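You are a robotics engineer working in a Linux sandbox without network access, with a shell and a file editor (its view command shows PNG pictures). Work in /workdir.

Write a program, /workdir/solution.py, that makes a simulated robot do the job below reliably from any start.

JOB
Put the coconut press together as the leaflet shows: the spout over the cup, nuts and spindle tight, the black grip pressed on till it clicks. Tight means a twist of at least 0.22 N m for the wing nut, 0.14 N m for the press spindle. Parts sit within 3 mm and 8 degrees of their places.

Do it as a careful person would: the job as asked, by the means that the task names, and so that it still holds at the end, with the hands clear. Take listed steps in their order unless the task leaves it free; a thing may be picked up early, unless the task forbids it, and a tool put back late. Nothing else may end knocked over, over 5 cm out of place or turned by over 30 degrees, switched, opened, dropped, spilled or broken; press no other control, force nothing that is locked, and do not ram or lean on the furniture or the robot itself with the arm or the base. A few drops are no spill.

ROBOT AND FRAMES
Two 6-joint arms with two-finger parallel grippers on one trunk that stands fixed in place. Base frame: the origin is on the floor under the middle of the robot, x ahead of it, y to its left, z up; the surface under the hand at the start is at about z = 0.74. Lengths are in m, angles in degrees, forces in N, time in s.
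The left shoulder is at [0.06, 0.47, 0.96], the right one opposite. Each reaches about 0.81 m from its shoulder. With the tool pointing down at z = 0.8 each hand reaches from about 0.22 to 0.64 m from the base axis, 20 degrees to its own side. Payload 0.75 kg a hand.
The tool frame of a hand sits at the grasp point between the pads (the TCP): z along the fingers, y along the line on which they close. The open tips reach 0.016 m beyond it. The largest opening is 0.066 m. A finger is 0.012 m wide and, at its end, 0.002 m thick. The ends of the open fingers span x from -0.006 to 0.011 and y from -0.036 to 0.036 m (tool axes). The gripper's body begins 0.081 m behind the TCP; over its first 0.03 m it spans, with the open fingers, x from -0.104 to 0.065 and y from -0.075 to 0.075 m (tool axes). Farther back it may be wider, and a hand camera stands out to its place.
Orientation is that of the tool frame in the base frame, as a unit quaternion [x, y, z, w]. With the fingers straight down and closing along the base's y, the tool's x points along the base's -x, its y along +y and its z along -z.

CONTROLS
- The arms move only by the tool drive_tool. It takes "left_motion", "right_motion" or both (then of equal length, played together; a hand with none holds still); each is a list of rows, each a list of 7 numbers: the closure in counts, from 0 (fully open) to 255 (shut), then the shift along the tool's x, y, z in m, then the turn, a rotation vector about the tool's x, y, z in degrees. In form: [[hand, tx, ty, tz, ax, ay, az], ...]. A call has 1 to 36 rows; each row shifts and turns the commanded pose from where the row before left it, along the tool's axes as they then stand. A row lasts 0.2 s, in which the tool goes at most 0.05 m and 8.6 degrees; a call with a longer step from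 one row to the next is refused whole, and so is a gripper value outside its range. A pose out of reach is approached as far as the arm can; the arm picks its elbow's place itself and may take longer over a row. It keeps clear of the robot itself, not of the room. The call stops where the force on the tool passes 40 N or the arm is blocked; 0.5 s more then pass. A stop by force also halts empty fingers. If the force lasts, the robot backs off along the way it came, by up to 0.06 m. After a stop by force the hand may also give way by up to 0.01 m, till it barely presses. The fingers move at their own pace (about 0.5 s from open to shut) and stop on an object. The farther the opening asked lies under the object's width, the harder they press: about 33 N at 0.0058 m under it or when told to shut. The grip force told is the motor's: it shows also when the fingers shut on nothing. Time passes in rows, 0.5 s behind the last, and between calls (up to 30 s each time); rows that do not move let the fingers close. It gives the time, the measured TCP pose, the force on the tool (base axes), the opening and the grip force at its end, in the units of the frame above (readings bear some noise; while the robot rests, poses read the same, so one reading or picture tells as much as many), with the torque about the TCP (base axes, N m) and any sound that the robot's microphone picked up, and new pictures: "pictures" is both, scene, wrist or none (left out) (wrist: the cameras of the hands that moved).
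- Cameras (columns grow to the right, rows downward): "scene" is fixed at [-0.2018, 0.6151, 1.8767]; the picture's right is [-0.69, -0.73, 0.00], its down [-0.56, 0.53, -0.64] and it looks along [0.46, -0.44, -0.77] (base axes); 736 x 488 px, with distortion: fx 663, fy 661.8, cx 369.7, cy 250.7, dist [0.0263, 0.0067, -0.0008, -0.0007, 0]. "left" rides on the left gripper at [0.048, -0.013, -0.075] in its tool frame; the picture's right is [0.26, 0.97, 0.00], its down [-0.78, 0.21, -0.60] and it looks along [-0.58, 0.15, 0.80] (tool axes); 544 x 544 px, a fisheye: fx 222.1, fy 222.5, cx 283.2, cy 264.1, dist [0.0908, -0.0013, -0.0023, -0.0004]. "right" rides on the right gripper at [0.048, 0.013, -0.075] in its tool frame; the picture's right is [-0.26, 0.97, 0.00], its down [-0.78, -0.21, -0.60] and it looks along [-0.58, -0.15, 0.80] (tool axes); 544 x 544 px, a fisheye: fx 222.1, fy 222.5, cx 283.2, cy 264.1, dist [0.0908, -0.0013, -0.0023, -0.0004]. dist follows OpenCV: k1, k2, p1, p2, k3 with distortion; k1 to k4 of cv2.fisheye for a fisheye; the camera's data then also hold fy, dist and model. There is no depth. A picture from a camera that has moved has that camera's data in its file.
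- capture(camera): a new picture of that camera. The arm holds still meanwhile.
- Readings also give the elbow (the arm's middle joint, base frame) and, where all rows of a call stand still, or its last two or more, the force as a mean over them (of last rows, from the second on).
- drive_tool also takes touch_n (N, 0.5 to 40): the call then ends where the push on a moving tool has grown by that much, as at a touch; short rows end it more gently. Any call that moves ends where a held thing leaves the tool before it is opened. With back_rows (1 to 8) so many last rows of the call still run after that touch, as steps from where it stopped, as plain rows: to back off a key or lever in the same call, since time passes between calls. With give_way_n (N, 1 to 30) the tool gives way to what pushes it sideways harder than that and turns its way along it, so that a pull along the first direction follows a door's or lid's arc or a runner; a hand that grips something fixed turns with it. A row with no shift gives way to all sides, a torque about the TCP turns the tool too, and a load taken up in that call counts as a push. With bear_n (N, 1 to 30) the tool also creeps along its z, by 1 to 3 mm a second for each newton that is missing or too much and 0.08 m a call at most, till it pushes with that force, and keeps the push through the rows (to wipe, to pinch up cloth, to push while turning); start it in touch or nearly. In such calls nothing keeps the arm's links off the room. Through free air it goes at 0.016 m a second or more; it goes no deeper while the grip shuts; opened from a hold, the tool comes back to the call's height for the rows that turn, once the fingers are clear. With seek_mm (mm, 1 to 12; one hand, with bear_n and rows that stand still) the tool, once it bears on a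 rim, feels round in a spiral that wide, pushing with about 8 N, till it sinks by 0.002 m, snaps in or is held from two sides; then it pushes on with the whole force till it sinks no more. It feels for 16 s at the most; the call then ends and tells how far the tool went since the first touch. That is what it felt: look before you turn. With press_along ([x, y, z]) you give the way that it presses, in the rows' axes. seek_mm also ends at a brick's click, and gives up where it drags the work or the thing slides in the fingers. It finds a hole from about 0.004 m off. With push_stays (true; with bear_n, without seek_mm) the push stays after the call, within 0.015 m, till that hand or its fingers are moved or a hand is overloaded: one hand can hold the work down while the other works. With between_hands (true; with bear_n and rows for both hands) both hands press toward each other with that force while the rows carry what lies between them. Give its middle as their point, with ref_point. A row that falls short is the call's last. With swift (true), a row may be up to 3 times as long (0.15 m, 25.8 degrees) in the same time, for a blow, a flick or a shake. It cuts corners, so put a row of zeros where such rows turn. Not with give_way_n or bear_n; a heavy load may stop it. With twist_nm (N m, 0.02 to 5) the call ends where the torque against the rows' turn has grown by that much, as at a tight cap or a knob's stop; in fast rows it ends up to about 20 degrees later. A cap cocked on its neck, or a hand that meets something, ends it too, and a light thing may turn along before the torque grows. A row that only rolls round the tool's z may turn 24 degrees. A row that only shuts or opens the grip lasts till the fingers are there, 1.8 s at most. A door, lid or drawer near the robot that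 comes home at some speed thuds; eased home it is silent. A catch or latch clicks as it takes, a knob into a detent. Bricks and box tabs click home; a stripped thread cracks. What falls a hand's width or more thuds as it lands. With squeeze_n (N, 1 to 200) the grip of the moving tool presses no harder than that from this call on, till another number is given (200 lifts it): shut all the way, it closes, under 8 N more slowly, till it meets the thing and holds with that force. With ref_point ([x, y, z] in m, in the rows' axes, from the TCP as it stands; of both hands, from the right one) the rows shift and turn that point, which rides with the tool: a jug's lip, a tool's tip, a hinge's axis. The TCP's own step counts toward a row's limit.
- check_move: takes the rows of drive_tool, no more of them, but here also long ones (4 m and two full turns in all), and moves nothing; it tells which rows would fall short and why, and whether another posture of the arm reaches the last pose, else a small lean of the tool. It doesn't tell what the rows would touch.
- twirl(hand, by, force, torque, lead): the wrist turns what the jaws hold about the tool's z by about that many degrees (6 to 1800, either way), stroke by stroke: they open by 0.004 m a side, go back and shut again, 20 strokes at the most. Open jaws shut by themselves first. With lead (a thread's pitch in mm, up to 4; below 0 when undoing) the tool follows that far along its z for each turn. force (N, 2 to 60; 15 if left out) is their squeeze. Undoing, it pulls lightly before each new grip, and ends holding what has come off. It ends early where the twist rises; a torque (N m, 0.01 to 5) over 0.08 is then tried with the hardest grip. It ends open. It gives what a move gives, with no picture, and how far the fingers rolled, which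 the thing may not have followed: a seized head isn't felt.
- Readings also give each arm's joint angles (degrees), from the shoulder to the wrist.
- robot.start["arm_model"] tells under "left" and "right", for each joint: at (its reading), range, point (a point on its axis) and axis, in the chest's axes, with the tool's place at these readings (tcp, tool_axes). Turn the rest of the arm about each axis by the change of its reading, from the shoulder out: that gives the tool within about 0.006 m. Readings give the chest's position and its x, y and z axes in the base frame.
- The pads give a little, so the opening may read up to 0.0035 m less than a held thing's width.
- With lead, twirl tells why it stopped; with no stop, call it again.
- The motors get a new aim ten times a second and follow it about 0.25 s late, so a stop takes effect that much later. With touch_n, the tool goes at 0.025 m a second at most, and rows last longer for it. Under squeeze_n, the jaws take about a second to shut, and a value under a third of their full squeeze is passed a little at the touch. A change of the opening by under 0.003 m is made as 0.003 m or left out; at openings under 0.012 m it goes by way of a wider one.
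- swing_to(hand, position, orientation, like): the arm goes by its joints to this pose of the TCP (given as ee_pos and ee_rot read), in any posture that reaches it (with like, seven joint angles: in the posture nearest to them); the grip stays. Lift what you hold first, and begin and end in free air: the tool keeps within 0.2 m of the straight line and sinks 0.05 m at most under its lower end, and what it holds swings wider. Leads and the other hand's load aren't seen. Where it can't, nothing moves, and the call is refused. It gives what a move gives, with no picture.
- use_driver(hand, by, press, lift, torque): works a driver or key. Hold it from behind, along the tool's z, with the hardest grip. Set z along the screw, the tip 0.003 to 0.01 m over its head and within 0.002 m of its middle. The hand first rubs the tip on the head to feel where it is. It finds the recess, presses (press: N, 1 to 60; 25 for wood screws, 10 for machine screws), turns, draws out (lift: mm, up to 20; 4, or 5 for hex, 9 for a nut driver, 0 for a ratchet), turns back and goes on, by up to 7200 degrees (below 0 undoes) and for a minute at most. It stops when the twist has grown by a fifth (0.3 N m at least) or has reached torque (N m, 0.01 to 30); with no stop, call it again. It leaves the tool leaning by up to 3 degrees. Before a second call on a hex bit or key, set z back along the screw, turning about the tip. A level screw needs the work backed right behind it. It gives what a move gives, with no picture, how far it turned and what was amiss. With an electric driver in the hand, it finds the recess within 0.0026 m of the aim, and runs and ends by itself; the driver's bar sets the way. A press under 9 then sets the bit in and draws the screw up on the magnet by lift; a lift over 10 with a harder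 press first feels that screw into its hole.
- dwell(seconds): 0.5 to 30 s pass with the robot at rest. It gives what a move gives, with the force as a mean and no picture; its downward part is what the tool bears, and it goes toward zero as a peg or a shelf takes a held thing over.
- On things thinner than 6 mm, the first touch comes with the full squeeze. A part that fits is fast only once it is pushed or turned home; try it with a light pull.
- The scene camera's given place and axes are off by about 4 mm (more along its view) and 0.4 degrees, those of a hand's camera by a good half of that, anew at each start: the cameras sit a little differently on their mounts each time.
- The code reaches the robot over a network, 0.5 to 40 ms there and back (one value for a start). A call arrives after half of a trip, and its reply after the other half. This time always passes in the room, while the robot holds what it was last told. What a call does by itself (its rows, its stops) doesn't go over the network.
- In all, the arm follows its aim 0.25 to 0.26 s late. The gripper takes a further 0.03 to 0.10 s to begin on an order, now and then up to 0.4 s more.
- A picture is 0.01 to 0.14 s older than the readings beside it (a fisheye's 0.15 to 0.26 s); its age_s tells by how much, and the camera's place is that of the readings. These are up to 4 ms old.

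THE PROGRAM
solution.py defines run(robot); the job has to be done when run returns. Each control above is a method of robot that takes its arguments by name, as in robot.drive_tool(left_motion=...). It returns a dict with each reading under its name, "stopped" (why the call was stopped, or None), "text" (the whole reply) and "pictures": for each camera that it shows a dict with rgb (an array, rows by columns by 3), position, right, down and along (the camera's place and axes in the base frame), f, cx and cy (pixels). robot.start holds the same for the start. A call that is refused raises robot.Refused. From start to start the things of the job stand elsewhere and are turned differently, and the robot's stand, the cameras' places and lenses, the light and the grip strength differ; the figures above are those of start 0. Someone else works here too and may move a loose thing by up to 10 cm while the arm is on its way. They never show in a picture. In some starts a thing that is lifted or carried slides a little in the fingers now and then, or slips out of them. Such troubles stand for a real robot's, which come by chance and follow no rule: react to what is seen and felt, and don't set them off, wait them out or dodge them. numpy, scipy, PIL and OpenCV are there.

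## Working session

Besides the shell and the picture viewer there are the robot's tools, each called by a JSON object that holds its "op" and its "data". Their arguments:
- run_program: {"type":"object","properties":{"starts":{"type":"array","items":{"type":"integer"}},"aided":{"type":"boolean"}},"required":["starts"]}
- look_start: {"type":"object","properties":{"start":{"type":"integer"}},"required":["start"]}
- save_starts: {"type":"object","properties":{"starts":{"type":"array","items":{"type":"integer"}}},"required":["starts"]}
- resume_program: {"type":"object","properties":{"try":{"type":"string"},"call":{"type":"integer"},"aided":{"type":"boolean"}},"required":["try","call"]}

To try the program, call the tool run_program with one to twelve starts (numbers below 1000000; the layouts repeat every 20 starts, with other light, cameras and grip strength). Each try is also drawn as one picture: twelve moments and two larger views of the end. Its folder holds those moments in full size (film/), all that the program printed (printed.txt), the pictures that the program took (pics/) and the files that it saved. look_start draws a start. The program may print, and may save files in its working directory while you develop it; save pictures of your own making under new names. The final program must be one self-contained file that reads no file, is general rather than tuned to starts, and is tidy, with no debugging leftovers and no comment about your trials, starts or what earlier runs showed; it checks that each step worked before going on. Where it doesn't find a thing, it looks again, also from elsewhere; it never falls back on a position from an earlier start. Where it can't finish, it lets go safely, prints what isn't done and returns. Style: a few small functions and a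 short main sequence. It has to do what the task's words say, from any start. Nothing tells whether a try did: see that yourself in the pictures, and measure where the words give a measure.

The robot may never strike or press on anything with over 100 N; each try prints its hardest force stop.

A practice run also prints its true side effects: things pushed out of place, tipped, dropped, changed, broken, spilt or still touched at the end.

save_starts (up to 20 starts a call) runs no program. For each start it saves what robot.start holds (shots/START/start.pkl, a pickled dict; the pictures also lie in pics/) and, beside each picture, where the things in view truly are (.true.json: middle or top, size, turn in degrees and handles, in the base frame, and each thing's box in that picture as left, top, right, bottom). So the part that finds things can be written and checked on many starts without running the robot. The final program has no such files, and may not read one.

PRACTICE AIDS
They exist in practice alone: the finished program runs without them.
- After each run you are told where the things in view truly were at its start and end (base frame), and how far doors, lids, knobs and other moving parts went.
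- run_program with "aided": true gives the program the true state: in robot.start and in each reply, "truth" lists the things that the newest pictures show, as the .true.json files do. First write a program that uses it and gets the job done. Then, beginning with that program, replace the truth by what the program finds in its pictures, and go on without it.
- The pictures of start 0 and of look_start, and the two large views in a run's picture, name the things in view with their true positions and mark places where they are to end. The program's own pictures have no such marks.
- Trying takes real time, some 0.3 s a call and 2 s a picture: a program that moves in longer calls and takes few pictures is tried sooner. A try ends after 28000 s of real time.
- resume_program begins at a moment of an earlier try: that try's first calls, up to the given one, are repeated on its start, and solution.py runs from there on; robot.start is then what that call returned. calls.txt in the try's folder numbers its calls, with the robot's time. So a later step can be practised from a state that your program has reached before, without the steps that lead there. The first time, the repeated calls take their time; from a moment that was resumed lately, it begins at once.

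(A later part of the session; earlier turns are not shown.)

```bash
cd /workdir; cat p/a_geometry.py p/b_vision.py p/c_shapes.py
```

```text
"""Assembles the coconut press with two arms, guided by the hand cameras.

Every thing is a small edge model that is fitted to the pictures. One Kalman filter holds the things' poses
together with the errors of the arms' readings, so that each picture also calibrates the arm that took it.
"""
import cv2
import numpy as np
from scipy.linalg import block_diag
from scipy.ndimage import maximum_filter
from scipy.signal import fftconvolve
from scipy.spatial import ConvexHull
from scipy.spatial.transform import Rotation

X, Y, Z = np.eye(3)
MM, DEG = 0.001, np.pi / 180
TABLE = 0.74
inv, norm = np.linalg.inv, np.linalg.norm


class Trouble(Exception):
    """A step has not worked."""


# ---------------------------------------------------------------- poses

def turn(vector):
    return cv2.Rodrigues(np.asarray(vector, float))[0]


def pose(place=(0, 0, 0), axes=None):
    T = np.eye(4)
    T[:3, 3] = place
    if axes is not None:
        T[:3, :3] = axes
    return T


def flat(x=0.0, y=0.0, z=0.0, yaw=0.0):
    return pose((x, y, z), turn(Z * yaw))


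def raised(T, height):
    return pose(Z * height) @ T


def apply(T, points):
    return np.asarray(points, float) @ T[:3, :3].T + T[:3, 3]


def nudge(T, d):
    """T shifted and turned by the six numbers d, in its own axes."""
    return T @ pose(d[:3], turn(d[3:]))


def between(A, B):
    """The six numbers by which A has to be nudged to give B."""
    D = inv(A) @ B
    return np.r_[D[:3, 3], Rotation.from_matrix(D[:3, :3]).as_rotvec()]


def yaw_of(T):
    return np.arctan2(T[1, 0] - T[0, 1], T[0, 0] + T[1, 1])


def tilt_of(T):
    return np.arccos(min(1.0, abs(T[2, 2])))


def wrapped(angle, period=2 * np.pi):
    return (angle + period / 2) % period - period / 2


def unit(v):
    return v / (norm(v, axis=-1, keepdims=True) + 1e-12)


def spread(mm, deg):
    return np.r_[np.ones(3) * mm * MM, np.ones(3) * deg * DEG]


def pointing(place, yaw=0.0, lean=0.0):
    """A tool pose: fingers down, the camera facing along yaw, the tips leaning that way by lean."""
    return pose(place, turn(Z * yaw) @ turn(Y * (np.pi - lean)))


# ---------------------------------------------------------------- the arms' links

UPPER, FORE, HAND, BEND = 0.30594, 0.3, 0.1997, np.arctan2(0.06, 0.3)
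LOWEST, HIGHEST = np.radians([[-170, -100, 24, -170, 8, -170], [170, 66, 174, 170, 122, 170]])


def tool_at(shoulder, q):
    base = turn(Z * q[0])
    forearm = base @ turn(Y * (q[1] + q[2]))
    axes = forearm @ turn(Z * q[3]) @ turn(Y * q[4]) @ turn(Z * q[5])
    return pose(shoulder + base @ turn(Y * (q[1] + BEND))[:, 2] * UPPER + forearm[:, 2] * FORE + axes[:, 2] * HAND, axes)


def point_slope(q, point):
    """How a point that rides with the tool moves with each joint."""
    return np.array([apply(tool_at(0, q + d) - tool_at(0, q), point) for d in 1e-6 * np.eye(6)]).T / 1e-6


def joints_for(shoulder, T):
    """The joint angles for a tool pose; the elbow comes out straight where the pose is too far."""
    wrist = T[:3, 3] - T[:3, 2] * HAND - shoulder
    bend = np.arccos(min(1.0, (wrist @ wrist - UPPER ** 2 - FORE ** 2) / (2 * UPPER * FORE)))
    waist = np.arctan2(wrist[1], wrist[0])
    upper = np.arctan2(norm(wrist[:2]), wrist[2]) - np.arctan2(FORE * np.sin(bend), UPPER + FORE * np.cos(bend))
    M = (turn(Z * waist) @ turn(Y * (upper + bend))).T @ T[:3, :3]
    return np.array([waist, upper - BEND, bend + BEND, np.arctan2(M[1, 2], M[0, 2]),
                     np.arccos(np.clip(M[2, 2], -1, 1)), np.arctan2(M[2, 1], -M[2, 0])])


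from a_geometry import *
# ---------------------------------------------------------------- pictures and edge models

class View:
    """One fisheye picture: its lens and its colour layers."""

    def __init__(self, pic):
        self.pic = pic
        rgb = pic["rgb"].astype(np.float32)
        lum = rgb.mean(2)
        grey = (np.ptp(rgb, axis=2) < 0.3 * lum) & (lum > 70) & (rgb.max(2) < 245)
        white = np.median(rgb[grey] / lum[grey, None], 0) if grey.sum() > 500 else np.ones(3)
        self.rgb = rgb = (rgb / white).astype(np.float32)
        layers = np.dstack([rgb.mean(2), rgb[..., 0] - rgb[..., 1], rgb[..., 2] - rgb[..., 1]])
        self.layers = cv2.GaussianBlur(layers, (0, 0), 0.6)

    def pixels(self, Q):
        """Where points given in the camera's axes show."""
        pic, k = self.pic, self.pic["dist"]
        r = np.hypot(Q[..., 0], Q[..., 1]) + 1e-12
        a = np.arctan2(r, Q[..., 2])
        s = a * np.polyval([k[3], k[2], k[1], k[0], 1], a * a) / r
        return np.stack([pic["f"] * Q[..., 0] * s + pic["cx"], pic["fy"] * Q[..., 1] * s + pic["cy"]], -1)

    def inside(self, uv, margin=4):
        h, w = self.rgb.shape[:2]
        u, v = uv[..., 0], uv[..., 1]
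        return ((np.hypot(u - self.pic["cx"], v - self.pic["cy"]) < 272 - margin)
                & (u > margin) & (v > margin) & (u < w - margin) & (v < min(h, 440) - margin))

    def at(self, image, uv):
        shape = uv.shape[:-1]
        flat_uv = uv.reshape(-1, 2).astype(np.float32)
        count = len(flat_uv)
        grid = np.resize(flat_uv, (count // 1000 + 1, 1000, 2))
        out = cv2.remap(image, grid, None, cv2.INTER_CUBIC, borderMode=cv2.BORDER_REPLICATE)
        return out.reshape((-1,) + image.shape[2:])[:count].reshape(shape + image.shape[2:])


# An edge's kind says what is greater on its inner side than on its outer side.
LIGHT, DARK, RED, UNRED, BLUE, UNBLUE, ANY = range(7)


class Shape:
    """A rigid thing as edges to look for and solids that hide what lies behind them."""

    def __init__(self, step=0.003):
        self.step, self.fixed, self.walls, self.tubes, self.bands, self.hulls, self.creases = step, [], [], [], [], [], []

    def line(self, a, b, kind, weight=1.0, facing=None):
        """A straight edge; seen from above, its inner side is on the left of the way from a to b."""
        a, b = np.array(a, float), np.array(b, float)
        n = max(2, int(norm(b - a) / self.step))
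        P = a + np.outer((np.arange(n) + 0.5) / n, b - a)
        self._add(P, np.tile(unit(b - a), (n, 1)), kind, weight, facing)
        return self

    def circle(self, r, z, kind, weight=1.0, at=(0, 0), facing=None):
        n = max(16, int(2 * np.pi * r / self.step))
        a = (np.arange(n) + 0.5) * 2 * np.pi / n
        out = np.c_[np.cos(a), np.sin(a), 0 * a]
        self._add(out * r + [at[0], at[1], z], np.cross(Z, out), kind, weight, facing)
        return self

    def _add(self, P, T, kind, weight, facing):
        self.fixed.append((P, T, kind, weight, facing))

    def wall(self, r0, z0, r1, z1, kind, weight=1.0, at=(0, 0)):
        """The two outlines of an upright round wall."""
        self.walls.append((np.array([at[0], at[1], 0.0]), r0, z0, r1, z1, kind, weight))
        return self

    def lathe(self, profile, at=(0, 0)):
        self.bands += [(at[0], at[1], *a, *b) for a, b in zip(profile, profile[1:])]
        return self

    def box(self, low, high):
        return self.hull([(x, y, z) for x in (low[0], high[0]) for y in (low[1], high[1]) for z in (low[2], high[2])])

    def hull(self, corners, kind=None, pairs=()):
        """A convex solid; the edges between the given pairs of corners count where they are its outline."""
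        corners = np.array(corners, float)
        self.hulls.append(ConvexHull(corners).equations)
        for i, j in pairs:
            n = max(2, int(norm(corners[j] - corners[i]) / self.step))
            P = corners[i] + np.outer((np.arange(n) + 0.5) / n, corners[j] - corners[i])
            self.creases.append((P, corners, kind))
        return self

    def edges(self, eye):
        """Points, tangents, kinds and weights of the edges, for a camera at eye."""
        out = []
        for P, T, kind, weight, facing in self.fixed:
            keep = np.ones(len(P), bool)
            if facing is not None:
                keep = np.sum(unit(eye - P) * np.cross(T, Z), 1) * facing > (0.05 if facing > 0 else -0.05)
            out.append((P[keep], T[keep], kind, weight))
        for P, corners, kind in self.creases:
            way = unit(P[-1] - P[0])
            side = (corners - P[0]) @ unit(np.cross(way, eye - P[0]))
            if side.max() < 1e-4 or side.min() > -1e-4:
                out.append((P, np.tile(way * -np.sign(side.sum()), (len(P), 1)), kind, 1))
        for P, T, r, kind, weight in self.tubes:
            out.append((P + r * unit(np.cross(T, eye - P)), T, kind, weight))
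        for c, r0, z0, r1, z1, kind, weight in self.walls:
            e, slope = eye - c, (r1 - r0) / (z1 - z0)
            cos = (r0 + slope * (e[2] - z0)) / (np.hypot(e[0], e[1]) + 1e-9)
            if abs(cos) > 0.8:
                continue
            n = max(2, int((z1 - z0) / self.step))
            for side in (1, -1):
                a = np.arctan2(e[1], e[0]) + side * np.arccos(cos)
                way = np.array([np.cos(a), np.sin(a), 0])
                low, high = c + way * r0 + Z * z0, c + way * r1 + Z * z1
                P = low + np.outer((np.arange(n) + 0.5) / n, high - low)
                out.append((P, np.tile(side * unit(high - low), (n, 1)), kind, weight))
        return (np.vstack([o[0] for o in out]), np.vstack([o[1] for o in out]),
                np.concatenate([np.full(len(o[0]), o[2]) for o in out]),
                np.concatenate([np.full(len(o[0]), float(o[3])) for o in out]))

    def skin(self, step=0.01):
        """Points spread over the round solids and along the fixed edges."""
        points = [P[::int(step / self.step)] for P, *_ in self.fixed]
        for x, y, r0, z0, r1, z1 in self.bands:
            for r, z in np.linspace((r0, z0), (r1, z1), int(np.hypot(r1 - r0, z1 - z0) / step) + 2):
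                a = np.linspace(0, 2 * np.pi, int(2 * np.pi * r / step) + 4)[1:]
                points.append(np.c_[x + r * np.cos(a), y + r * np.sin(a), z + 0 * a])
        return np.vstack(points)

    def hides(self, eye, P, slack=0.002):
        """Which of the points P are hidden from eye by this thing."""
        D = P - eye
        last = 1 - slack / norm(D, axis=1)
        hidden = np.zeros(len(P), bool)
        with np.errstate(divide="ignore", invalid="ignore"):
            for faces in self.hulls:
                rate = D @ faces[:, :3].T
                t = -(faces[:, :3] @ eye + faces[:, 3] + 5e-5) / rate
                enter, leave = np.where(rate < 0, t, -np.inf).max(1), np.where(rate >= 0, t, np.inf).min(1)
                hidden |= (enter < leave) & (enter < last) & (leave > 0)
            for x, y, r0, z0, r1, z1 in self.bands:
                e = eye - [x, y, 0]
                if z0 == z1:
                    t = (z0 - e[2]) / D[:, 2]
                    r = np.hypot(e[0] + t * D[:, 0], e[1] + t * D[:, 1])
                    hidden |= (t > 0) & (t < last) & (r >= min(r0, r1)) & (r < max(r0, r1) - 1e-5)
                    continue
                slope = (r1 - r0) / (z1 - z0)
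                r = r0 - 2e-5 + slope * (e[2] - z0)
                a = D[:, 0] ** 2 + D[:, 1] ** 2 - (slope * D[:, 2]) ** 2
                b = D[:, :2] @ e[:2] - r * slope * D[:, 2]
                root = np.sqrt(b * b - a * (e[:2] @ e[:2] - r * r))
                for t in ((-b - root) / a, (-b + root) / a):
                    z = e[2] + t * D[:, 2]
                    hidden |= (t > 0) & (t < last) & (z > min(z0, z1)) & (z < max(z0, z1))
        return hidden


def visible_edges(view, shape, T, others=()):
    """The edges of a thing at T (camera's axes) that show beside the other things, and what share of it they are."""
    eye = inv(T)[:3, 3]
    P, tangent, kind, weight = shape.edges(eye)
    Q, facing = apply(T, P), ~shape.hides(eye, P)
    keep = facing & view.inside(view.pixels(Q))
    for other, place in others:
        back = inv(place)
        keep &= ~other.hides(back[:3, 3], apply(back, Q))
    return P[keep], tangent[keep], kind[keep], weight[keep], keep.sum() / max(1, facing.sum())


def edge_lines(view, T, P, tangent):
    """Pixels, outward normals and lengths in pixels for each metre of edge points."""
    uv = view.pixels(apply(T, P))
    way = (view.pixels(apply(T, P + 1e-5 * tangent)) - uv) / 1e-5
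    length = norm(way, axis=-1)
    return uv, np.stack([-way[..., 1], way[..., 0]], -1) / length[..., None], length


def contrast(view, uv, normal, kind):
    """How strongly the picture shows an edge of this kind at uv, relative to the light there."""
    a, b = view.at(view.layers, uv - 0.6 * normal), view.at(view.layers, uv + 0.6 * normal)
    d = a - b
    choices = [d[..., 0], -d[..., 0], d[..., 1], -d[..., 1], d[..., 2], -d[..., 2],
               np.sqrt(d[..., 0] ** 2 + 0.3 * d[..., 1] ** 2 + 0.3 * d[..., 2] ** 2)]
    return np.choose(np.broadcast_to(kind, d.shape[:-1]), choices), (a[..., 0] + b[..., 0]) / 2


def edge_candidates(view, uv, normal, kind, reach):
    """For each edge point the offsets along its normal at which the picture has such an edge, and their worth."""
    offsets = np.arange(-reach - 1, reach + 1.01, 0.5)
    along = np.c_[normal[:, 1], -normal[:, 0]]
    grid = uv[:, None, None] + offsets[:, None, None] * normal[:, None, None] + np.array([-1, 0, 1])[:, None] * along[:, None, None]
    c, lum = contrast(view, grid, normal[:, None, None], kind[:, None, None])
    c, lum = c.mean(2), lum.mean(2)
    left, mid, right = c[:, :-2], c[:, 1:-1], c[:, 2:]
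    peak = (mid > left) & (mid >= right) & (mid > 1.5)
    strength = np.where(peak, mid / (lum[:, 1:-1] + 40), 0)
    place = offsets[1:-1] + 0.25 * (left - right) / np.minimum(left - 2 * mid + right, -1e-6)
    best = np.argsort(-strength, 1)[:, :max(2, int(reach / 2.5))]
    strength = np.take_along_axis(strength, best, 1)
    return np.where(strength > 0, np.take_along_axis(place, best, 1), 1e3), strength ** 2 / (strength ** 2 + 0.05 ** 2)


class Fit:
    """The pose of a thing in the camera's axes, fitted to its edges near a guess."""

    def __init__(self, view, shape, guess, cov, others=(), riders=(), start=None):
        root = np.linalg.cholesky(cov)
        self.T, self.cov, self.score, self.shown = guess if start is None else start, cov, 0.0, 0.0
        for stage in range(0 if start is None else 1, 3):
            blockers = list(others) + [(s, self.T @ place) for s, place in riders]
            P, tangent, kind, weight, shown = visible_edges(view, shape, self.T, blockers)
            if len(P) < 8:
                return
            uv, normal, length = edge_lines(view, self.T, P, tangent)
            weight = weight * np.minimum(1, length * shape.step / 3)
            J = np.stack([np.sum((view.pixels(apply(nudge(self.T, d), P)) - uv) * normal, 1) / 1e-5
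                          for d in 1e-5 * np.eye(6)], 1)
            A = J @ root
            now = np.linalg.solve(root, between(guess, self.T))
            wide = np.clip(2.5 * np.percentile(norm(A, axis=1), 80), 3, 45)
            span = wide if stage == 0 else min(wide, 7 - 2 * stage)
            offset, worth = edge_candidates(view, uv, normal, kind, np.ceil(span))
            starts = self._starts(A, offset, worth, weight) if stage == 0 else np.zeros((1, 6))
            widths = [w for w in (8, 5, 3, 2, 1.5, 1, 0.8, 0.7, 0.7) if w <= max(1, span / 3)]
            step, match, hold = self._settle(A, offset, worth, weight, now, starts, widths)
            self.T = nudge(self.T, root @ step)
        self.score, self.shown = np.sum(weight * match) / weight.sum(), shown
        self.cov = root @ inv(np.eye(6) + A.T @ (hold[:, None] * A)) @ root.T

    def merit(self):
        """The score, lowered where only a part of the thing shows."""
        return self.score - 0.5 * (1 - self.shown) ** 2

    @staticmethod
    def _starts(A, offset, worth, weight):
        """The most promising of many poses spread as widely as the guess is unsure."""
        tries = np.random.default_rng(0).normal(size=(3000, 6))
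        tries[0] = 0
        some = slice(None, None, len(A) // 150 + 1)
        width = np.clip(0.3 * np.median(norm(A, axis=1)), 0.8, 4)
        miss = (offset[some] - (tries @ A[some].T)[..., None]).astype(np.float32)
        score = (worth[some] * np.exp(-0.5 * (miss / width) ** 2)).max(2) @ weight[some]
        return tries[np.argsort(-score)[:24]]

    @staticmethod
    def _settle(A, offset, worth, weight, now, steps, widths):
        trust = weight * min(1.0, 60 / weight.sum()) / 0.5 ** 2
        for width in widths:
            miss = offset - (steps @ A.T)[..., None]
            pull = worth / (1 + (miss / (1.5 * width)) ** 2) ** 2
            pick = pull.argmax(2)[..., None]
            match = np.take_along_axis(pull, pick, 2)[..., 0]
            aim = np.take_along_axis(np.broadcast_to(offset, miss.shape), pick, 2)[..., 0]
            hold = match * trust / max(1, width) ** 2
            H = np.einsum("kn,ni,nj->kij", hold, A, A, optimize=True) + np.eye(6)
            steps = np.linalg.solve(H, ((hold * aim) @ A - now)[..., None])[..., 0]
        best = np.argmax(match @ trust * 0.25 - 0.5 * np.sum((now + steps) ** 2, 1))
        return steps[best], match[best], hold[best]


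def likely_places(view, camera, shape, foot, region, yaws, cell):
    """Scores and poses, the best first, at which the picture shows the upper edges of a shape standing at foot."""
    P, tangent, kind, weight = shape.edges(Z)
    shown = ~shape.hides(Z, P) & (abs(tangent[:, 2]) < 0.5)
    P, kind, weight = P[shown], kind[shown], weight[shown] / weight[shown].sum()
    spots, inward, levels = P @ [1, 1j, 0] / cell, tangent[shown] @ [1j, -1, 0], np.round(P[:, 2] / (3 * cell))
    rim = int(abs(spots).max()) + 2
    xs, ys = (np.arange(low - rim * cell, high + rim * cell, cell) for low, high in region)
    grid = np.stack(np.meshgrid(xs, ys, [foot], indexing="ij"), -1)[:, :, 0]
    score = np.zeros((len(yaws), len(xs) - 2 * rim, len(ys) - 2 * rim))
    for level, sort in set(zip(levels, kind)):
        here = (levels == level) & (kind == sort)
        uv = view.pixels(apply(inv(camera), grid + Z * P[here, 2].mean()))
        image = cv2.GaussianBlur(view.at(view.layers, uv), (0, 0), 0.7)
        dx, dy = np.gradient(image, axis=(0, 1))
        slope = (dx + 1j * dy) / (image[..., :1] + 40) * view.inside(uv)[..., None]
        if sort == ANY:
            power, field = 2, (slope ** 2).sum(2) / ((abs(slope) ** 2).sum(2) + 0.03 ** 2)
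        else:
            power, field = 1, (-1) ** sort * slope[..., sort // 2] / np.hypot(abs(slope[..., sort // 2]), 0.03)
        for layer, spin in zip(score, np.exp(1j * np.array(yaws))):
            at, kernel = np.round(spots[here] * spin), np.zeros((2 * rim + 1,) * 2, complex)
            index = rim - at.real.astype(int), rim - at.imag.astype(int)
            np.add.at(kernel, index, weight[here] * np.conj(inward[here] * spin) ** power)
            layer += fftconvolve(field, kernel, "valid").real
    peaks = np.argwhere(score == maximum_filter(score, (5, 7, 7), mode=("wrap", "nearest", "nearest")))
    peaks = peaks[np.argsort(-score[tuple(peaks.T)])]
    return [(score[k, i, j], flat(xs[i + rim], ys[j + rim], foot, yaws[k])) for k, i, j in peaks[:20]]


from b_vision import *
# ---------------------------------------------------------------- the things' shapes

def finger_outline(gap):
    shape = Shape(1.2 * MM)
    corners = MM * np.array([(8.8, 0.12, 16.4), (-1.1, 0.12, 16.4), (8.8, 1.76, 16.4), (-1.1, 1.76, 16.4),
                             (13.5, 3.2, -8.8), (13.9, 12.45, -8.8), (-24.2, 6.44, -48), (-24.2, 12, -48)])
    window = MM * np.array([(2.5, 2.0, -3), (-13.3, 6.4, -48), (10.6, 5.8, -42)])
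    for side in (1, -1):
        shape.hull((corners + Y * gap / 2) * [1, side, 1], ANY, [(0, 1), (0, 2), (0, 4), (2, 5), (1, 6)])
        apex, *feet = (window + Y * gap / 2) * [1, side, 1]
        for foot in feet:
            shape.line(apex, foot, ANY, 0.6)
    return shape


def finger_bulk(gap):
    shape = Shape()
    blade = [(9.7, -0.7, 17), (-2, -0.7, 17), (9.7, 2.6, 17), (-2, 2.6, 17),
             (20, 5, -34), (20, 25, -34), (-26, 5.6, -50), (-26, 14, -50)]
    knuckle = [(x, y, z) for y in (5.5, 25) for x, z in ((19, -33), (25, -44), (26, -56), (-24, -50), (-24, -75), (24, -75))]
    for side in (1, -1):
        for part in (blade, knuckle):
            shape.hull((np.array(part) * MM + Y * gap / 2) * [1, side, 1])
    return shape


def frame_shape():
    shape = Shape(0.003)
    corners = np.array([[-1, -1], [1, -1], [1, 1], [-1, 1], [-1, -1]]) * [0.1, 0.09]
    for a, b in zip(corners, corners[1:]):
        shape.line([*a, 0.0092], [*b, 0.0092], RED, facing=-1).line([*a, 0.0063], [*b, 0.0063], RED, facing=1)
    shape.circle(0.0277, 0.0722, LIGHT, at=(0, 0.03)).lathe([(0, 0.0722), (0.0277, 0.0722), (0.0285, 0)], (0, 0.03))
    shape.step = 0.0015
    for at in ((-0.075, 0.03), (0.075, 0.03)):
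        shape.circle(0.01125, 0.0155, UNRED, at=at).circle(0.0071, 0.1348, LIGHT, at=at).circle(0.00306, 0.204, LIGHT, at=at)
        shape.wall(0.0069, 0.016, 0.0069, 0.134, ANY, 0.5, at).wall(0.0039, 0.135, 0.0039, 0.202, ANY, 0.5, at)
        shape.lathe(MM * np.array([(0, 204), (3.06, 204), (3.9, 202), (3.9, 134.8), (7.1, 134.8), (6.9, 0)]), at)
    shape.circle(0.0268, 0.0168, DARK, at=(0, -0.053), facing=-1).circle(0.028, 0.0168, LIGHT, at=(0, -0.053), facing=1)
    shape.step = 0.003
    return shape


def tray_shape(kind):
    shape, points, tangents = Shape(0.005), [], []
    arc = (np.arange(7) + 0.5) / 7 * np.pi / 2
    for quarter in range(4):
        u, v = (0.114, 0.149) if quarter % 2 == 0 else (0.149, 0.114)
        t, axes = np.arange(0.0025 - v, v, 0.005), turn(Z * quarter * np.pi / 2)
        points += [np.c_[u + 0.018 + 0 * t, t, 0.014 + 0 * t] @ axes.T,
                   np.c_[u + 0.018 * np.cos(arc), v + 0.018 * np.sin(arc), 0.014 + 0 * arc] @ axes.T]
        tangents += [np.tile(Y, (len(t), 1)) @ axes.T, np.c_[-np.sin(arc), np.cos(arc), 0 * arc] @ axes.T]
    shape.tubes.append((np.vstack(points), np.vstack(tangents), 0.003, kind, 1))
    return shape


def vessel(outer, inner, height, floor, step):
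    shape = Shape(step).circle(outer, height, LIGHT).circle(inner, height, DARK).circle(inner, floor, ANY, 0.5)
    shape.wall(outer, 0, outer, height, ANY, 0.7).circle(outer, 0.0005, ANY, 0.7)
    return shape.lathe([(outer, 0), (outer, height), (inner, height), (inner, floor), (0, floor)])


def strainer_shape():
    shape = Shape(0.002).circle(0.0266, 0.024, LIGHT).circle(0.0243, 0.024, DARK)
    shape.circle(0.0194, 0.0156, DARK).circle(0.0194, 0.003, LIGHT, 0.5)
    return shape.lathe(MM * np.array([(21, 0), (21, 15), (26.6, 24), (24.3, 24), (19.4, 15.6), (19.4, 3), (0, 3)]))


def pan_shape():
    shape = Shape(0.003).circle(0.052, 0.028, LIGHT).circle(0.0497, 0.028, DARK)
    shape.circle(0.0383, 0.0127, ANY, 0.5).circle(0.0515, 0.0103, ANY, 0.5)
    spout = np.linspace((0, -0.053, 0.0146), (0, -0.075, 0.0118), 12)
    shape.tubes += [(spout, np.tile(-Y * side, (12, 1)), 0.0035, ANY, 1.5) for side in (1, -1)]
    shape.line((-0.0025, -0.0766, 0.0138), (0.0025, -0.0766, 0.0138), ANY)
    return shape.lathe(MM * np.array([(0, 10.3), (51.5, 10.3), (52, 28), (49.7, 28), (49.5, 12.3), (0, 12.3)]))


def plunger_shape():
    shape = Shape(0.002).circle(0.032, 0.006, LIGHT).circle(0.0085, 0.038, ANY).circle(0.0085, 0.006, ANY)
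    shape.wall(0.0085, 0.006, 0.0085, 0.038, ANY)
    return shape.lathe(MM * np.array([(32, 0), (32, 6), (8.5, 6), (8.5, 38), (0, 38)]))


def spacer_shape():
    shape = Shape(0.0015).circle(0.0093, 0.04, ANY).circle(0.0046, 0.0394, DARK).circle(0.0093, 0, DARK)
    shape.wall(0.0093, 0, 0.0093, 0.04, DARK)
    return shape.lathe(MM * np.array([(9.3, 0), (9.3, 40), (6, 40), (4.6, 39.4)]))


def bar_shape():
    shape = Shape(0.003)
    corners = np.array([[-1, -1], [1, -1], [1, 1], [-1, 1], [-1, -1]]) * [0.094, 0.015]
    for a, b in zip(corners, corners[1:]):
        shape.line([*a, 0.014], [*b, 0.014], ANY)
    shape.step = 0.0015
    for x, radius in ((-0.075, 0.00465), (0, 0.0065), (0.075, 0.00465)):
        shape.circle(radius, 0.014, DARK, at=(x, 0))
    shape.step = 0.003
    return shape.box((-0.094, -0.015, 0), (0.094, 0.015, 0.014))


def washer_shape():
    shape = Shape(0.0015).circle(0.0125, 0.004, UNBLUE, facing=-1).circle(0.0125, 0, UNBLUE, facing=1)
    shape.circle(0.0044, 0.004, BLUE, facing=-1)
    return shape.lathe([(0.0125, 0), (0.0125, 0.004), (0.0044, 0.004)])


def nut_shape():
    shape = Shape(0.001).circle(0.0083, 0.0116, LIGHT).circle(0.0046, 0.0116, DARK)
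    shape.circle(0.0082, 0.0005, ANY, 0.5, facing=1).wall(0.0082, 0, 0.0083, 0.0116, ANY, 0.5)
    wing = [(5.7, 11.6), (11.7, 22), (19.5, 22), (20.1, 11.7), (11.9, 3), (8, 2.3)]
    for side in (1, -1):
        faces = [MM * np.array([(side * x, y, z) for x, z in wing]) for y in (-1.6, 1.6)]
        for face in faces:
            for a, b, weight in zip(face, face[1:], (1, 1, 0.5, 0.5, 0.5)):
                shape.line(a, b, ANY, weight)
        shape.line(faces[0][2], faces[1][2], ANY).hull(np.vstack(faces))
    return shape.lathe([(0.0082, 0), (0.0083, 0.0116), (0.0046, 0.0116)])


def spindle_shape():
    shape = Shape(0.0015).circle(0.0146, 0.047, UNBLUE, facing=-1).circle(0.0146, 0.028, UNBLUE, facing=1)
    shape.circle(0.0034, 0.06, ANY).circle(0.0048, 0.0493, ANY).circle(0.0132, 0.0493, ANY, 0.5, facing=1)
    shape.wall(0.0146, 0.028, 0.0146, 0.047, UNBLUE).wall(0.0048, 0.0493, 0.0048, 0.058, ANY)
    return shape.lathe(MM * np.array([(14.6, 28), (14.6, 47), (13.2, 49.3), (4.8, 49.3), (4.8, 58.5), (3.4, 60), (0, 60)]))


def star_shape():
    def outline(a, z):
        radius = 0.0246 - 0.0019 * np.cos(6 * a)
        return np.c_[radius * np.cos(a), radius * np.sin(a), z + 0 * a]

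    shape, a = Shape(0.002), (np.arange(78) + 0.5) / 78 * 2 * np.pi
    for z, facing in ((0.0265, -1), (0.0158, 1)):
        shape.fixed.append((outline(a, z), unit(outline(a + 1e-4, z) - outline(a, z)), DARK, 1, facing))
    return shape.lathe(MM * np.array([(10, 0), (10, 16), (20, 16), (20, 26.5), (0, 26.5)]))
```

```bash
cd /workdir; cat p/d_world.py p/e_plan.py
```

```text
from c_shapes import *
# ---------------------------------------------------------------- what is known

class Belief:
    """One Kalman filter over all corrections: the errors of the arms' readings and of the things' poses."""

    def __init__(self):
        self.x, self.P = np.zeros(0), np.zeros((0, 0))

    def add(self, sigma):
        self.x, self.P = np.r_[self.x, 0 * sigma], block_diag(self.P, np.diag(sigma ** 2))
        return np.arange(len(self.x) - len(sigma), len(self.x))

    def fade(self, slots, keep, sigma):
        """Forgets all but the share keep of what is known about these numbers."""
        self.x[slots] *= keep
        self.P[slots] *= keep
        self.P[:, slots] *= keep
        self.P[slots, slots] += (1 - keep ** 2) * sigma ** 2

    def predict(self, function, slots):
        """The pose that the function gives, how it changes with each correction, and its covariance."""
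        T, slope = function(), np.zeros((6, len(self.x)))
        for i in slots:
            self.x[i] += 1e-6
            slope[:, i] = between(T, function()) / 1e-6
            self.x[i] -= 1e-6
        return T, slope, slope @ self.P @ slope.T + np.diag(spread(0.15, 0.05) ** 2)

    def learn(self, slope, before, change, after):
        """Takes in that a predicted pose has turned out changed, its covariance shrinking from before to after."""
        gain = self.P @ slope.T @ inv(before)
        self.x += gain @ change
        self.P -= gain @ (before - after) @ gain.T
        self.P = (self.P + self.P.T) / 2


class Thing:
    """Something that stands on the table, or rides on another thing or on a hand."""

    def __init__(self, belief, name, shape):
        self.belief, self.name, self.shape = belief, name, shape
        self.own, self.parent, self.rest = belief.add(np.zeros(6)), None, None

    def put(self, parent, rest, sigma):
        self.parent, self.rest = parent, rest
        self.belief.fade(self.own, 0.0, sigma)

    def scatter(self, sigma, about=None):
        """The covariance of shifts and turns by sigma, in its own axes or in those of a pose on its parent."""
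        L = self.local()
        about = L if about is None else about
        J = np.stack([between(L, nudge(about, d) @ inv(about) @ L) for d in 1e-6 * np.eye(6)], 1) / 1e-6 * sigma
        return J @ J.T

    def loosen(self, sigma, about=None):
        """Allows for the thing having been pushed since it was last seen."""
        self.belief.P[np.ix_(self.own, self.own)] += self.scatter(sigma, about)

    def local(self):
        return nudge(self.rest, self.belief.x[self.own])

    def pose(self):
        return self.parent.pose() @ self.local() if self.parent else self.local()

    def slots(self):
        return set(self.own) | (self.parent.slots() if self.parent else set())


def standing(mm, deg):
    """How unsure the pose of a thing is that stands level at a known height."""
    return np.array([mm * MM, mm * MM, 0.3 * MM, 0.05 * DEG, 0.05 * DEG, deg * DEG])


# ---------------------------------------------------------------- an arm

OPEN = 0.0659
PLAY = np.radians([0.12, 0.6, 0.25, 0.1, 0.1, 0.1])
LOCAL_ERROR = spread(0.7, 0.25)
STIFFNESS = np.array([1.25, 3.0, 2.0, 1.2, 2.0, 0.15]) / DEG
ROW = spread(1000, 1)


class Arm:
    """Moves the true tool to poses, making up for the errors of the readings and for the joints' friction."""

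    def __init__(self, robot, side, belief):
        self.robot, self.side, self.belief = robot, side, belief
        self.shoulder = np.add(robot.start["chest position"], robot.start["arm_model"][side]["point"][1])
        self.joint_slots = belief.add(np.radians([2, 2, 2, 2, 2, 2, 1, 1, 1]))
        self.stand_slots, self.local_slots = belief.add(spread(2, 0.3)), belief.add(LOCAL_ERROR)
        self.closure, self.heard = 0, ""
        self.take_in(robot.start)
        self.aim, self.lag = self.q.copy(), np.zeros(6)
        self.camera = Thing(belief, side + " camera", None)
        pic = robot.start["pictures"][side]
        axes = Rotation.from_matrix(np.array([pic["right"], pic["down"], pic["along"]]).T).as_matrix()
        self.camera.put(self, inv(self.read) @ pose(pic["position"], axes), spread(2.5, 0.25))

    def take_in(self, reply):
        self.reply, self.gap = reply, reply[self.side + "_finger_gap"]
        self.read = pose(reply[self.side + "_ee_pos"], Rotation.from_quat(reply[self.side + "_ee_rot"]).as_matrix())
        self.q = joints_for(self.shoulder, self.read)

    def force(self):
        return np.array(self.reply[self.side + "_ft_force"])

    def twist(self):
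        return self.reply[self.side + "_wrist_torque"][2]

    def slots(self):
        return {*self.joint_slots, *self.stand_slots, *self.local_slots}

    def joint_errors(self, q):
        """Each joint's offset, and the sag of the three that bear weight."""
        e = self.belief.x[self.joint_slots]
        hand = np.sin(q[1] + q[2] + q[4])
        fore = np.sin(q[1] + q[2]) + 0.5 * hand
        return e[:6] + [0, e[6] * (np.sin(q[1] + BEND) + 0.6 * fore), e[7] * fore, 0, e[8] * hand, 0]

    def stand(self):
        return nudge(pose(self.shoulder), self.belief.x[self.stand_slots])

    def pose(self):
        return nudge(self.stand() @ tool_at(0, self.q + self.joint_errors(self.q)), self.belief.x[self.local_slots])

    def reading_for(self, T):
        true = joints_for(0, inv(self.stand()) @ T @ inv(nudge(np.eye(4), self.belief.x[self.local_slots])))
        return true - self.joint_errors(true - self.joint_errors(true))

    def reaches(self, T, bent=0.0):
        q = self.reading_for(T)
        return bool(np.all(q > LOWEST) and np.all(q < HIGHEST) and q[2] > bent)

    def call(self, tool, **arguments):
        self.take_in(getattr(self.robot, tool)(**arguments))
        self.heard += self.reply.get("heard", "")
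        stopped = self.reply["stopped"] or ("out of reach" in self.reply["text"] and "it fell short")
        if stopped or tool != "drive_tool":
            self.aim, self.lag = self.q.copy(), np.zeros(6)
        return stopped

    def drive(self, steps, pictures="none", **options):
        rows = [[self.closure, *map(float, step)] for step in steps]
        return self.call("drive_tool", **{self.side + "_motion": rows}, pictures=pictures, **options)

    def follow(self, path, **options):
        """Plays a path of joint angles; where a joint turns back, its command first crosses the friction's play."""
        steps, last, before = [], self.q, self.q
        for q in path:
            lag = np.clip(self.lag + (q - last) / (0.02 * DEG), -1, 1)
            aim = self.aim + q - last + (lag - self.lag) * PLAY
            steps.append(between(tool_at(0, self.aim), tool_at(0, aim)) / ROW)
            self.aim, self.lag, last = aim, lag, q
        for first in range(0, len(steps), 34):
            stopped = self.drive(steps[first:first + 34] + [np.zeros(6)], **options)
            if stopped:
                return stopped
        followed = (abs(last - before) > 0.05 * DEG) & ((self.q - before) * self.lag > 0.12 * DEG)
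        self.lag = np.where(followed, self.lag, np.clip(self.lag + (last - self.q) / PLAY, -1, 1))

    def line(self, start, end, pace):
        """Joint angles along a straight line, eased at both ends, in rows of at most pace."""
        A, B = tool_at(self.shoulder, start), tool_at(self.shoulder, end)
        turning = max(abs(end - start)[5], norm(between(A, B)[3:])) + 0.3 * abs(end - start)[3]
        count = int(1.6 * max(norm(B[:3, 3] - A[:3, 3]) / pace, turning / (min(6.5, 400 * pace) * DEG))) + 2
        path = []
        for share in (1 - np.cos(np.pi * np.arange(1, count + 1) / count)) / 2:
            q = start + share * (end - start)
            straight = pose(A[:3, 3] + share * (B[:3, 3] - A[:3, 3]), tool_at(0, q)[:3, :3])
            path.append(q + wrapped(joints_for(self.shoulder, straight) - q))
        return path

    def lines_through(self, poses, pace):
        way = between(self.pose(), poses[-1])
        self.belief.fade(self.local_slots, np.exp(-norm(way[:3]) / 0.4 - norm(way[3:]) / 3), LOCAL_ERROR)
        if not all(self.reaches(T) for T in poses):
            raise Trouble(f"the {self.side} hand cannot reach {poses[-1][:3, 3].round(3)}")
        stops = [self.q] + [self.reading_for(T) for T in poses]
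        return [q for start, end in zip(stops, stops[1:]) for q in self.line(start, end, pace)]

    def glide(self, goal, pace=0.035, **options):
        """One straight move; tells why it was stopped, if it was."""
        return self.follow(self.lines_through([goal], pace), **options)

    def spring(self, q, force):
        """By how much the joints' commands have to lie beyond q for the tool to push with a force."""
        return point_slope(q, np.zeros(3)).T @ force / STIFFNESS

    def preload(self, offset):
        """Sets the joints' commands this far beyond their readings, to begin or to end a push."""
        aims = [tool_at(0, q) for q in np.linspace(self.aim, self.q + offset, 6)]
        self.aim, self.lag = self.q + offset, np.zeros(6)
        self.drive([between(A, B) / ROW for A, B in zip(aims, aims[1:])])

    def move(self, goal, pace=0.035):
        stopped = self.glide(goal, pace)
        if stopped:
            raise Trouble(f"the {self.side} hand was stopped: {stopped}")

    def inch(self, goal, point, rise, slack=0.0):
        """One small step that takes a point of the tool toward its upright line in the goal pose, and up by about rise."""
        miss, step = apply(goal, point) - apply(self.pose(), point), self.reading_for(goal) - self.q
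        step[3:] *= abs(step[3:]) > [0.7 * DEG, 0.7 * DEG, 0.25 * DEG]
        slope = point_slope(self.q, point)
        way = np.r_[0.65 * miss[:2], rise] - slope[:, 3:] @ step[3:]
        step[:3] = np.linalg.solve(slope[:, :3], way)
        waist, elbow = np.linalg.solve(slope[:2, [0, 2]], way[:2])
        if abs(way[2] - slope[2, [0, 2]] @ [waist, elbow]) < slack:
            step[:3] = waist, 0, elbow
        step *= abs(step) > 0.03 * DEG
        self.follow([self.q + share * step for share in (0.5, 0.85, 1)])

    def settle(self, goal, across=0.001, along=0.002, point=(0, 0, 0), swivel=1.0):
        """Corrects what friction has left, till a point of the tool is that near its goal."""
        for _ in range(10):
            miss, turning = apply(goal, point) - apply(self.pose(), point), between(self.pose(), goal)[3:] / DEG
            if norm(miss[:2]) < across and abs(miss[2]) < along and norm(turning[:2]) < 1.2 and abs(turning[2]) < swivel:
                return
            if miss[2] < 0 and self.force()[2] > 10:
                return
            self.inch(goal, point, 0.8 * miss[2], 0.7 * along)

    def roll(self, angle, rate=24, **options):
        """Turns the last joint alone, by at most rate degrees a row."""
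        count = int(abs(angle) / DEG / rate) + 1
        self.aim[5] += angle
        return self.drive([[0, 0, 0, 0, 0, angle / DEG / count]] * count + [np.zeros(6)], **options)

    def open_to(self, gap):
        self.closure = int(np.clip(255 * (1 - gap / OPEN), 0, 255))
        self.drive([np.zeros(6)])

    def shut(self, force=200):
        self.closure = 255
        self.drive([np.zeros(6)] * 3, squeeze_n=force)


# ---------------------------------------------------------------- looking

class Look:
    """A new picture of a hand's camera, and the fitting of things to it."""

    def __init__(self, arm, things):
        arm.drive([np.zeros(6)], pictures="wrist")
        self.arm, self.camera, self.things, self.belief = arm, arm.camera, things, arm.belief
        self.view = View(arm.reply["pictures"][arm.side])

    def expect(self, thing):
        return self.belief.predict(lambda: inv(self.camera.pose()) @ thing.pose(), self.camera.slots() | thing.slots())

    def in_the_way(self, thing):
        """The fingers and the other things as the camera has them, and what rides on the thing itself."""
        eye = inv(self.camera.pose())
        known = [other for other in self.things if other is not thing and other.rest is not None]
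        others = [(other.shape, eye @ other.pose()) for other in known if other.parent is not thing]
        return ([(finger_bulk(self.arm.gap), inv(self.camera.local()))] + others,
                [(other.shape, other.local()) for other in known if other.parent is thing])

    def find_fingers(self):
        guess, slope, cov = self.expect(self.arm)
        fit = Fit(self.view, finger_outline(self.arm.gap), guess, cov)
        if fit.score > 0.5:
            self.belief.learn(slope, cov, between(guess, fit.T), fit.cov)

    def sees(self, thing, least=0.45, start=None):
        """Whether the thing shows where it is thought to be; if so, the belief learns from it."""
        guess, slope, cov = self.expect(thing)
        self.fit = Fit(self.view, thing.shape, guess, cov, *self.in_the_way(thing), start)
        if self.fit.score >= least:
            self.belief.learn(slope, cov, between(guess, self.fit.T), self.fit.cov)
        return self.fit.score >= least

    def tracks(self, thing, slight, far, least, about=None):
        """Sees a thing that has moved slightly since the last look or, if that fits much better, by far more."""
        thing.loosen(slight, about)
        (guess, _, cov), hiding = self.expect(thing), self.in_the_way(thing)
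        near, wide = (Fit(self.view, thing.shape, guess, cov + more, *hiding) for more in (0, thing.scatter(far, about)))
        if wide.merit() < max(least, near.merit()) + 0.08:
            return self.sees(thing, least, near.T)
        print("   JUMP", thing.name, "%.2f -> %.2f" % (near.score, wide.score), between(guess, wide.T) / spread(1, 1))  # debug
        thing.loosen(far, about)
        return self.adopt(thing, wide, least)

    def search(self, thing, foot, region, yaws, cell, tries=5):
        """Fits of the thing at its likeliest places in a region, the best first."""
        fits, eye, hiding = [], inv(self.camera.pose()), self.in_the_way(thing)
        for _, place in likely_places(self.view, inv(eye), thing.shape, foot, region, yaws, cell)[:tries]:
            cov = self.belief.predict(lambda: inv(self.camera.pose()) @ place, self.camera.slots())[2]
            cov[[0, 1, 5]] = cov[:, [0, 1, 5]] = 0
            fits.append(Fit(self.view, thing.shape, eye @ place, cov + np.diag(standing(1500 * cell, 4) ** 2), *hiding))
            fits[-1].place = flat(*(inv(eye) @ fits[-1].T)[:2, 3], foot, yaw_of(inv(eye) @ fits[-1].T))
        return sorted(fits, key=Fit.merit, reverse=True)

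    def adopt(self, thing, fit, least=0.45):
        """Takes in a fit that may lie far from where the thing was thought to be."""
        guess, slope, cov = self.expect(thing)
        fit = Fit(self.view, thing.shape, guess, cov, *self.in_the_way(thing), fit.T)
        self.belief.learn(slope, cov, between(guess, fit.T), cov)
        return self.sees(thing, least, fit.T)


from d_world import *
# ---------------------------------------------------------------- the parts

POST, TIP = 0.075, 0.0164


class Part(Thing):
    """A loose part, measured in mm and degrees: how it lies ready, how it is held and where it goes."""

    def __init__(self, arm, name, shape, foot=3, period=0):
        super().__init__(arm.belief, name, shape)
        self.arm, self.foot, self.period, self.skin = arm, TABLE + foot * MM, period * DEG, shape.skin()
        self.radius = norm(self.skin[:, :2], axis=1).max()

    def held(self, width, top, depth, rim=0, shift=3, yaws=(0,), leans=(0, 10, 20, 30, -10, -20)):
        """The fingers close on that width, their tips that deep under the top; grips are the tool's poses on it."""
        self.width, self.depth = width * MM, depth * MM
        self.grips = [flat(yaw=(yaw - 90 * side) * DEG) @ pointing((0, side * rim * MM, (top - depth / 2) * MM), 0, lean * DEG)
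                      @ pose((-shift * MM, 0, self.depth / 2 - TIP))
                      for yaw in yaws for lean in leans for side in (1, -1)]
        return self

    def goes(self, base, place, entry, keyed=False, drop=0):
        """Its seat lies at a place on the base; it meets that from entry above and is let go from drop above."""
        self.base, self.place, self.entry, self.keyed, self.drop = base, np.array(place) * MM, entry * MM, keyed, drop * MM
        return self

    def likenesses(self, period):
        return [flat(yaw=yaw) for yaw in np.arange(0, 2 * np.pi - 1e-6, period or 15 * DEG)]


# ---------------------------------------------------------------- choosing poses

def hand_boxes(gap):
    g = gap / 2 / MM
    finger = [(-8, g, -8, 11, g + 8, 17), (-18, g + 2, -34, 17, g + 20, -8), (-27, g + 5, -81, 24, g + 27, -34)]
    mirrored = [(x0, -y1, z0, x1, -y0, z1) for x0, y0, z0, x1, y1, z1 in finger]
    body = [(-35, -76, -110, 20, 76, -81), (15, -25, -95, 66, 25, -68), (-120, -25, -142, -30, 25, -92)]
    return MM * np.reshape(finger + mirrored + body, (-1, 2, 3))


def clearance(T, boxes, points):
    Q = apply(inv(T), points)
    Q = Q[norm(Q - [-0.02, 0, -0.06], axis=1) < 0.16][:, None]
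    outside = np.maximum(0, np.maximum(boxes[:, 0] - Q, Q - boxes[:, 1]))
    return np.sqrt((outside ** 2).sum(2).min(initial=1.0))


def strain(arm, T):
    """How near a pose is to the arm's limits."""
    q = arm.reading_for(T)
    margin = np.minimum(q - LOWEST, HIGHEST - q) / DEG
    return np.inf if margin.min() < 4 else np.sum((np.maximum(0, [0, 0, 26, 0, 0, 20] - margin) / 10) ** 2)


def hardship(arm, poses, gap, points):
    """What speaks against a way through tool poses: the arm's limits, a leaning hand and things near it."""
    cost = max(strain(arm, T) for T in poses) + (tilt_of(poses[-1]) / (15 * DEG)) ** 2
    if cost == np.inf:
        return cost
    boxes = hand_boxes(gap)
    between_poses = [pose(A[:3, 3] + share * (B[:3, 3] - A[:3, 3]), B[:3, :3])
                     for A, B in zip(poses, poses[1:]) for share in (0.35, 0.7)]
    room = min(clearance(T, boxes, points) for T in poses + between_poses)
    return cost + (max(0, 0.018 - room) / 0.004) ** 2 + 1000 * (room < 0.002)


def drawn_in(arm, T):
    """The pose, shifted toward the shoulder as far as it takes to reach it with ease."""
    for _ in range(40):
        if arm.reaches(T, 40 * DEG):
            break
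        T = pose(-0.005 * unit((T[:3, 3] - arm.shoulder) * [1, 1, 0])) @ T
    return T


def at_height(T, z):
    return raised(T, z - T[2, 3])


def travel(arm, goal, z):
    """Goes up to the height z, across and down to the goal."""
    for T in (arm.pose(), goal):
        if T[2, 3] < z - 0.01:
            arm.move(drawn_in(arm, at_height(T, z)))
    arm.move(goal)


def overview(arm, point, height, swivel=0.0):
    """A tool pose whose camera has a point of the table in the clear part of its picture."""
    way = np.asarray(point[:2]) - arm.shoulder[:2]
    short = max(0, norm(way) - 0.44)
    camera = pointing((*point[:2], TABLE), np.arctan2(way[1], way[0]), np.arctan2(short, height))
    return drawn_in(arm, camera @ flat(yaw=swivel) @ pose((-0.048, 0, 0.075 - np.hypot(short, height))))
```

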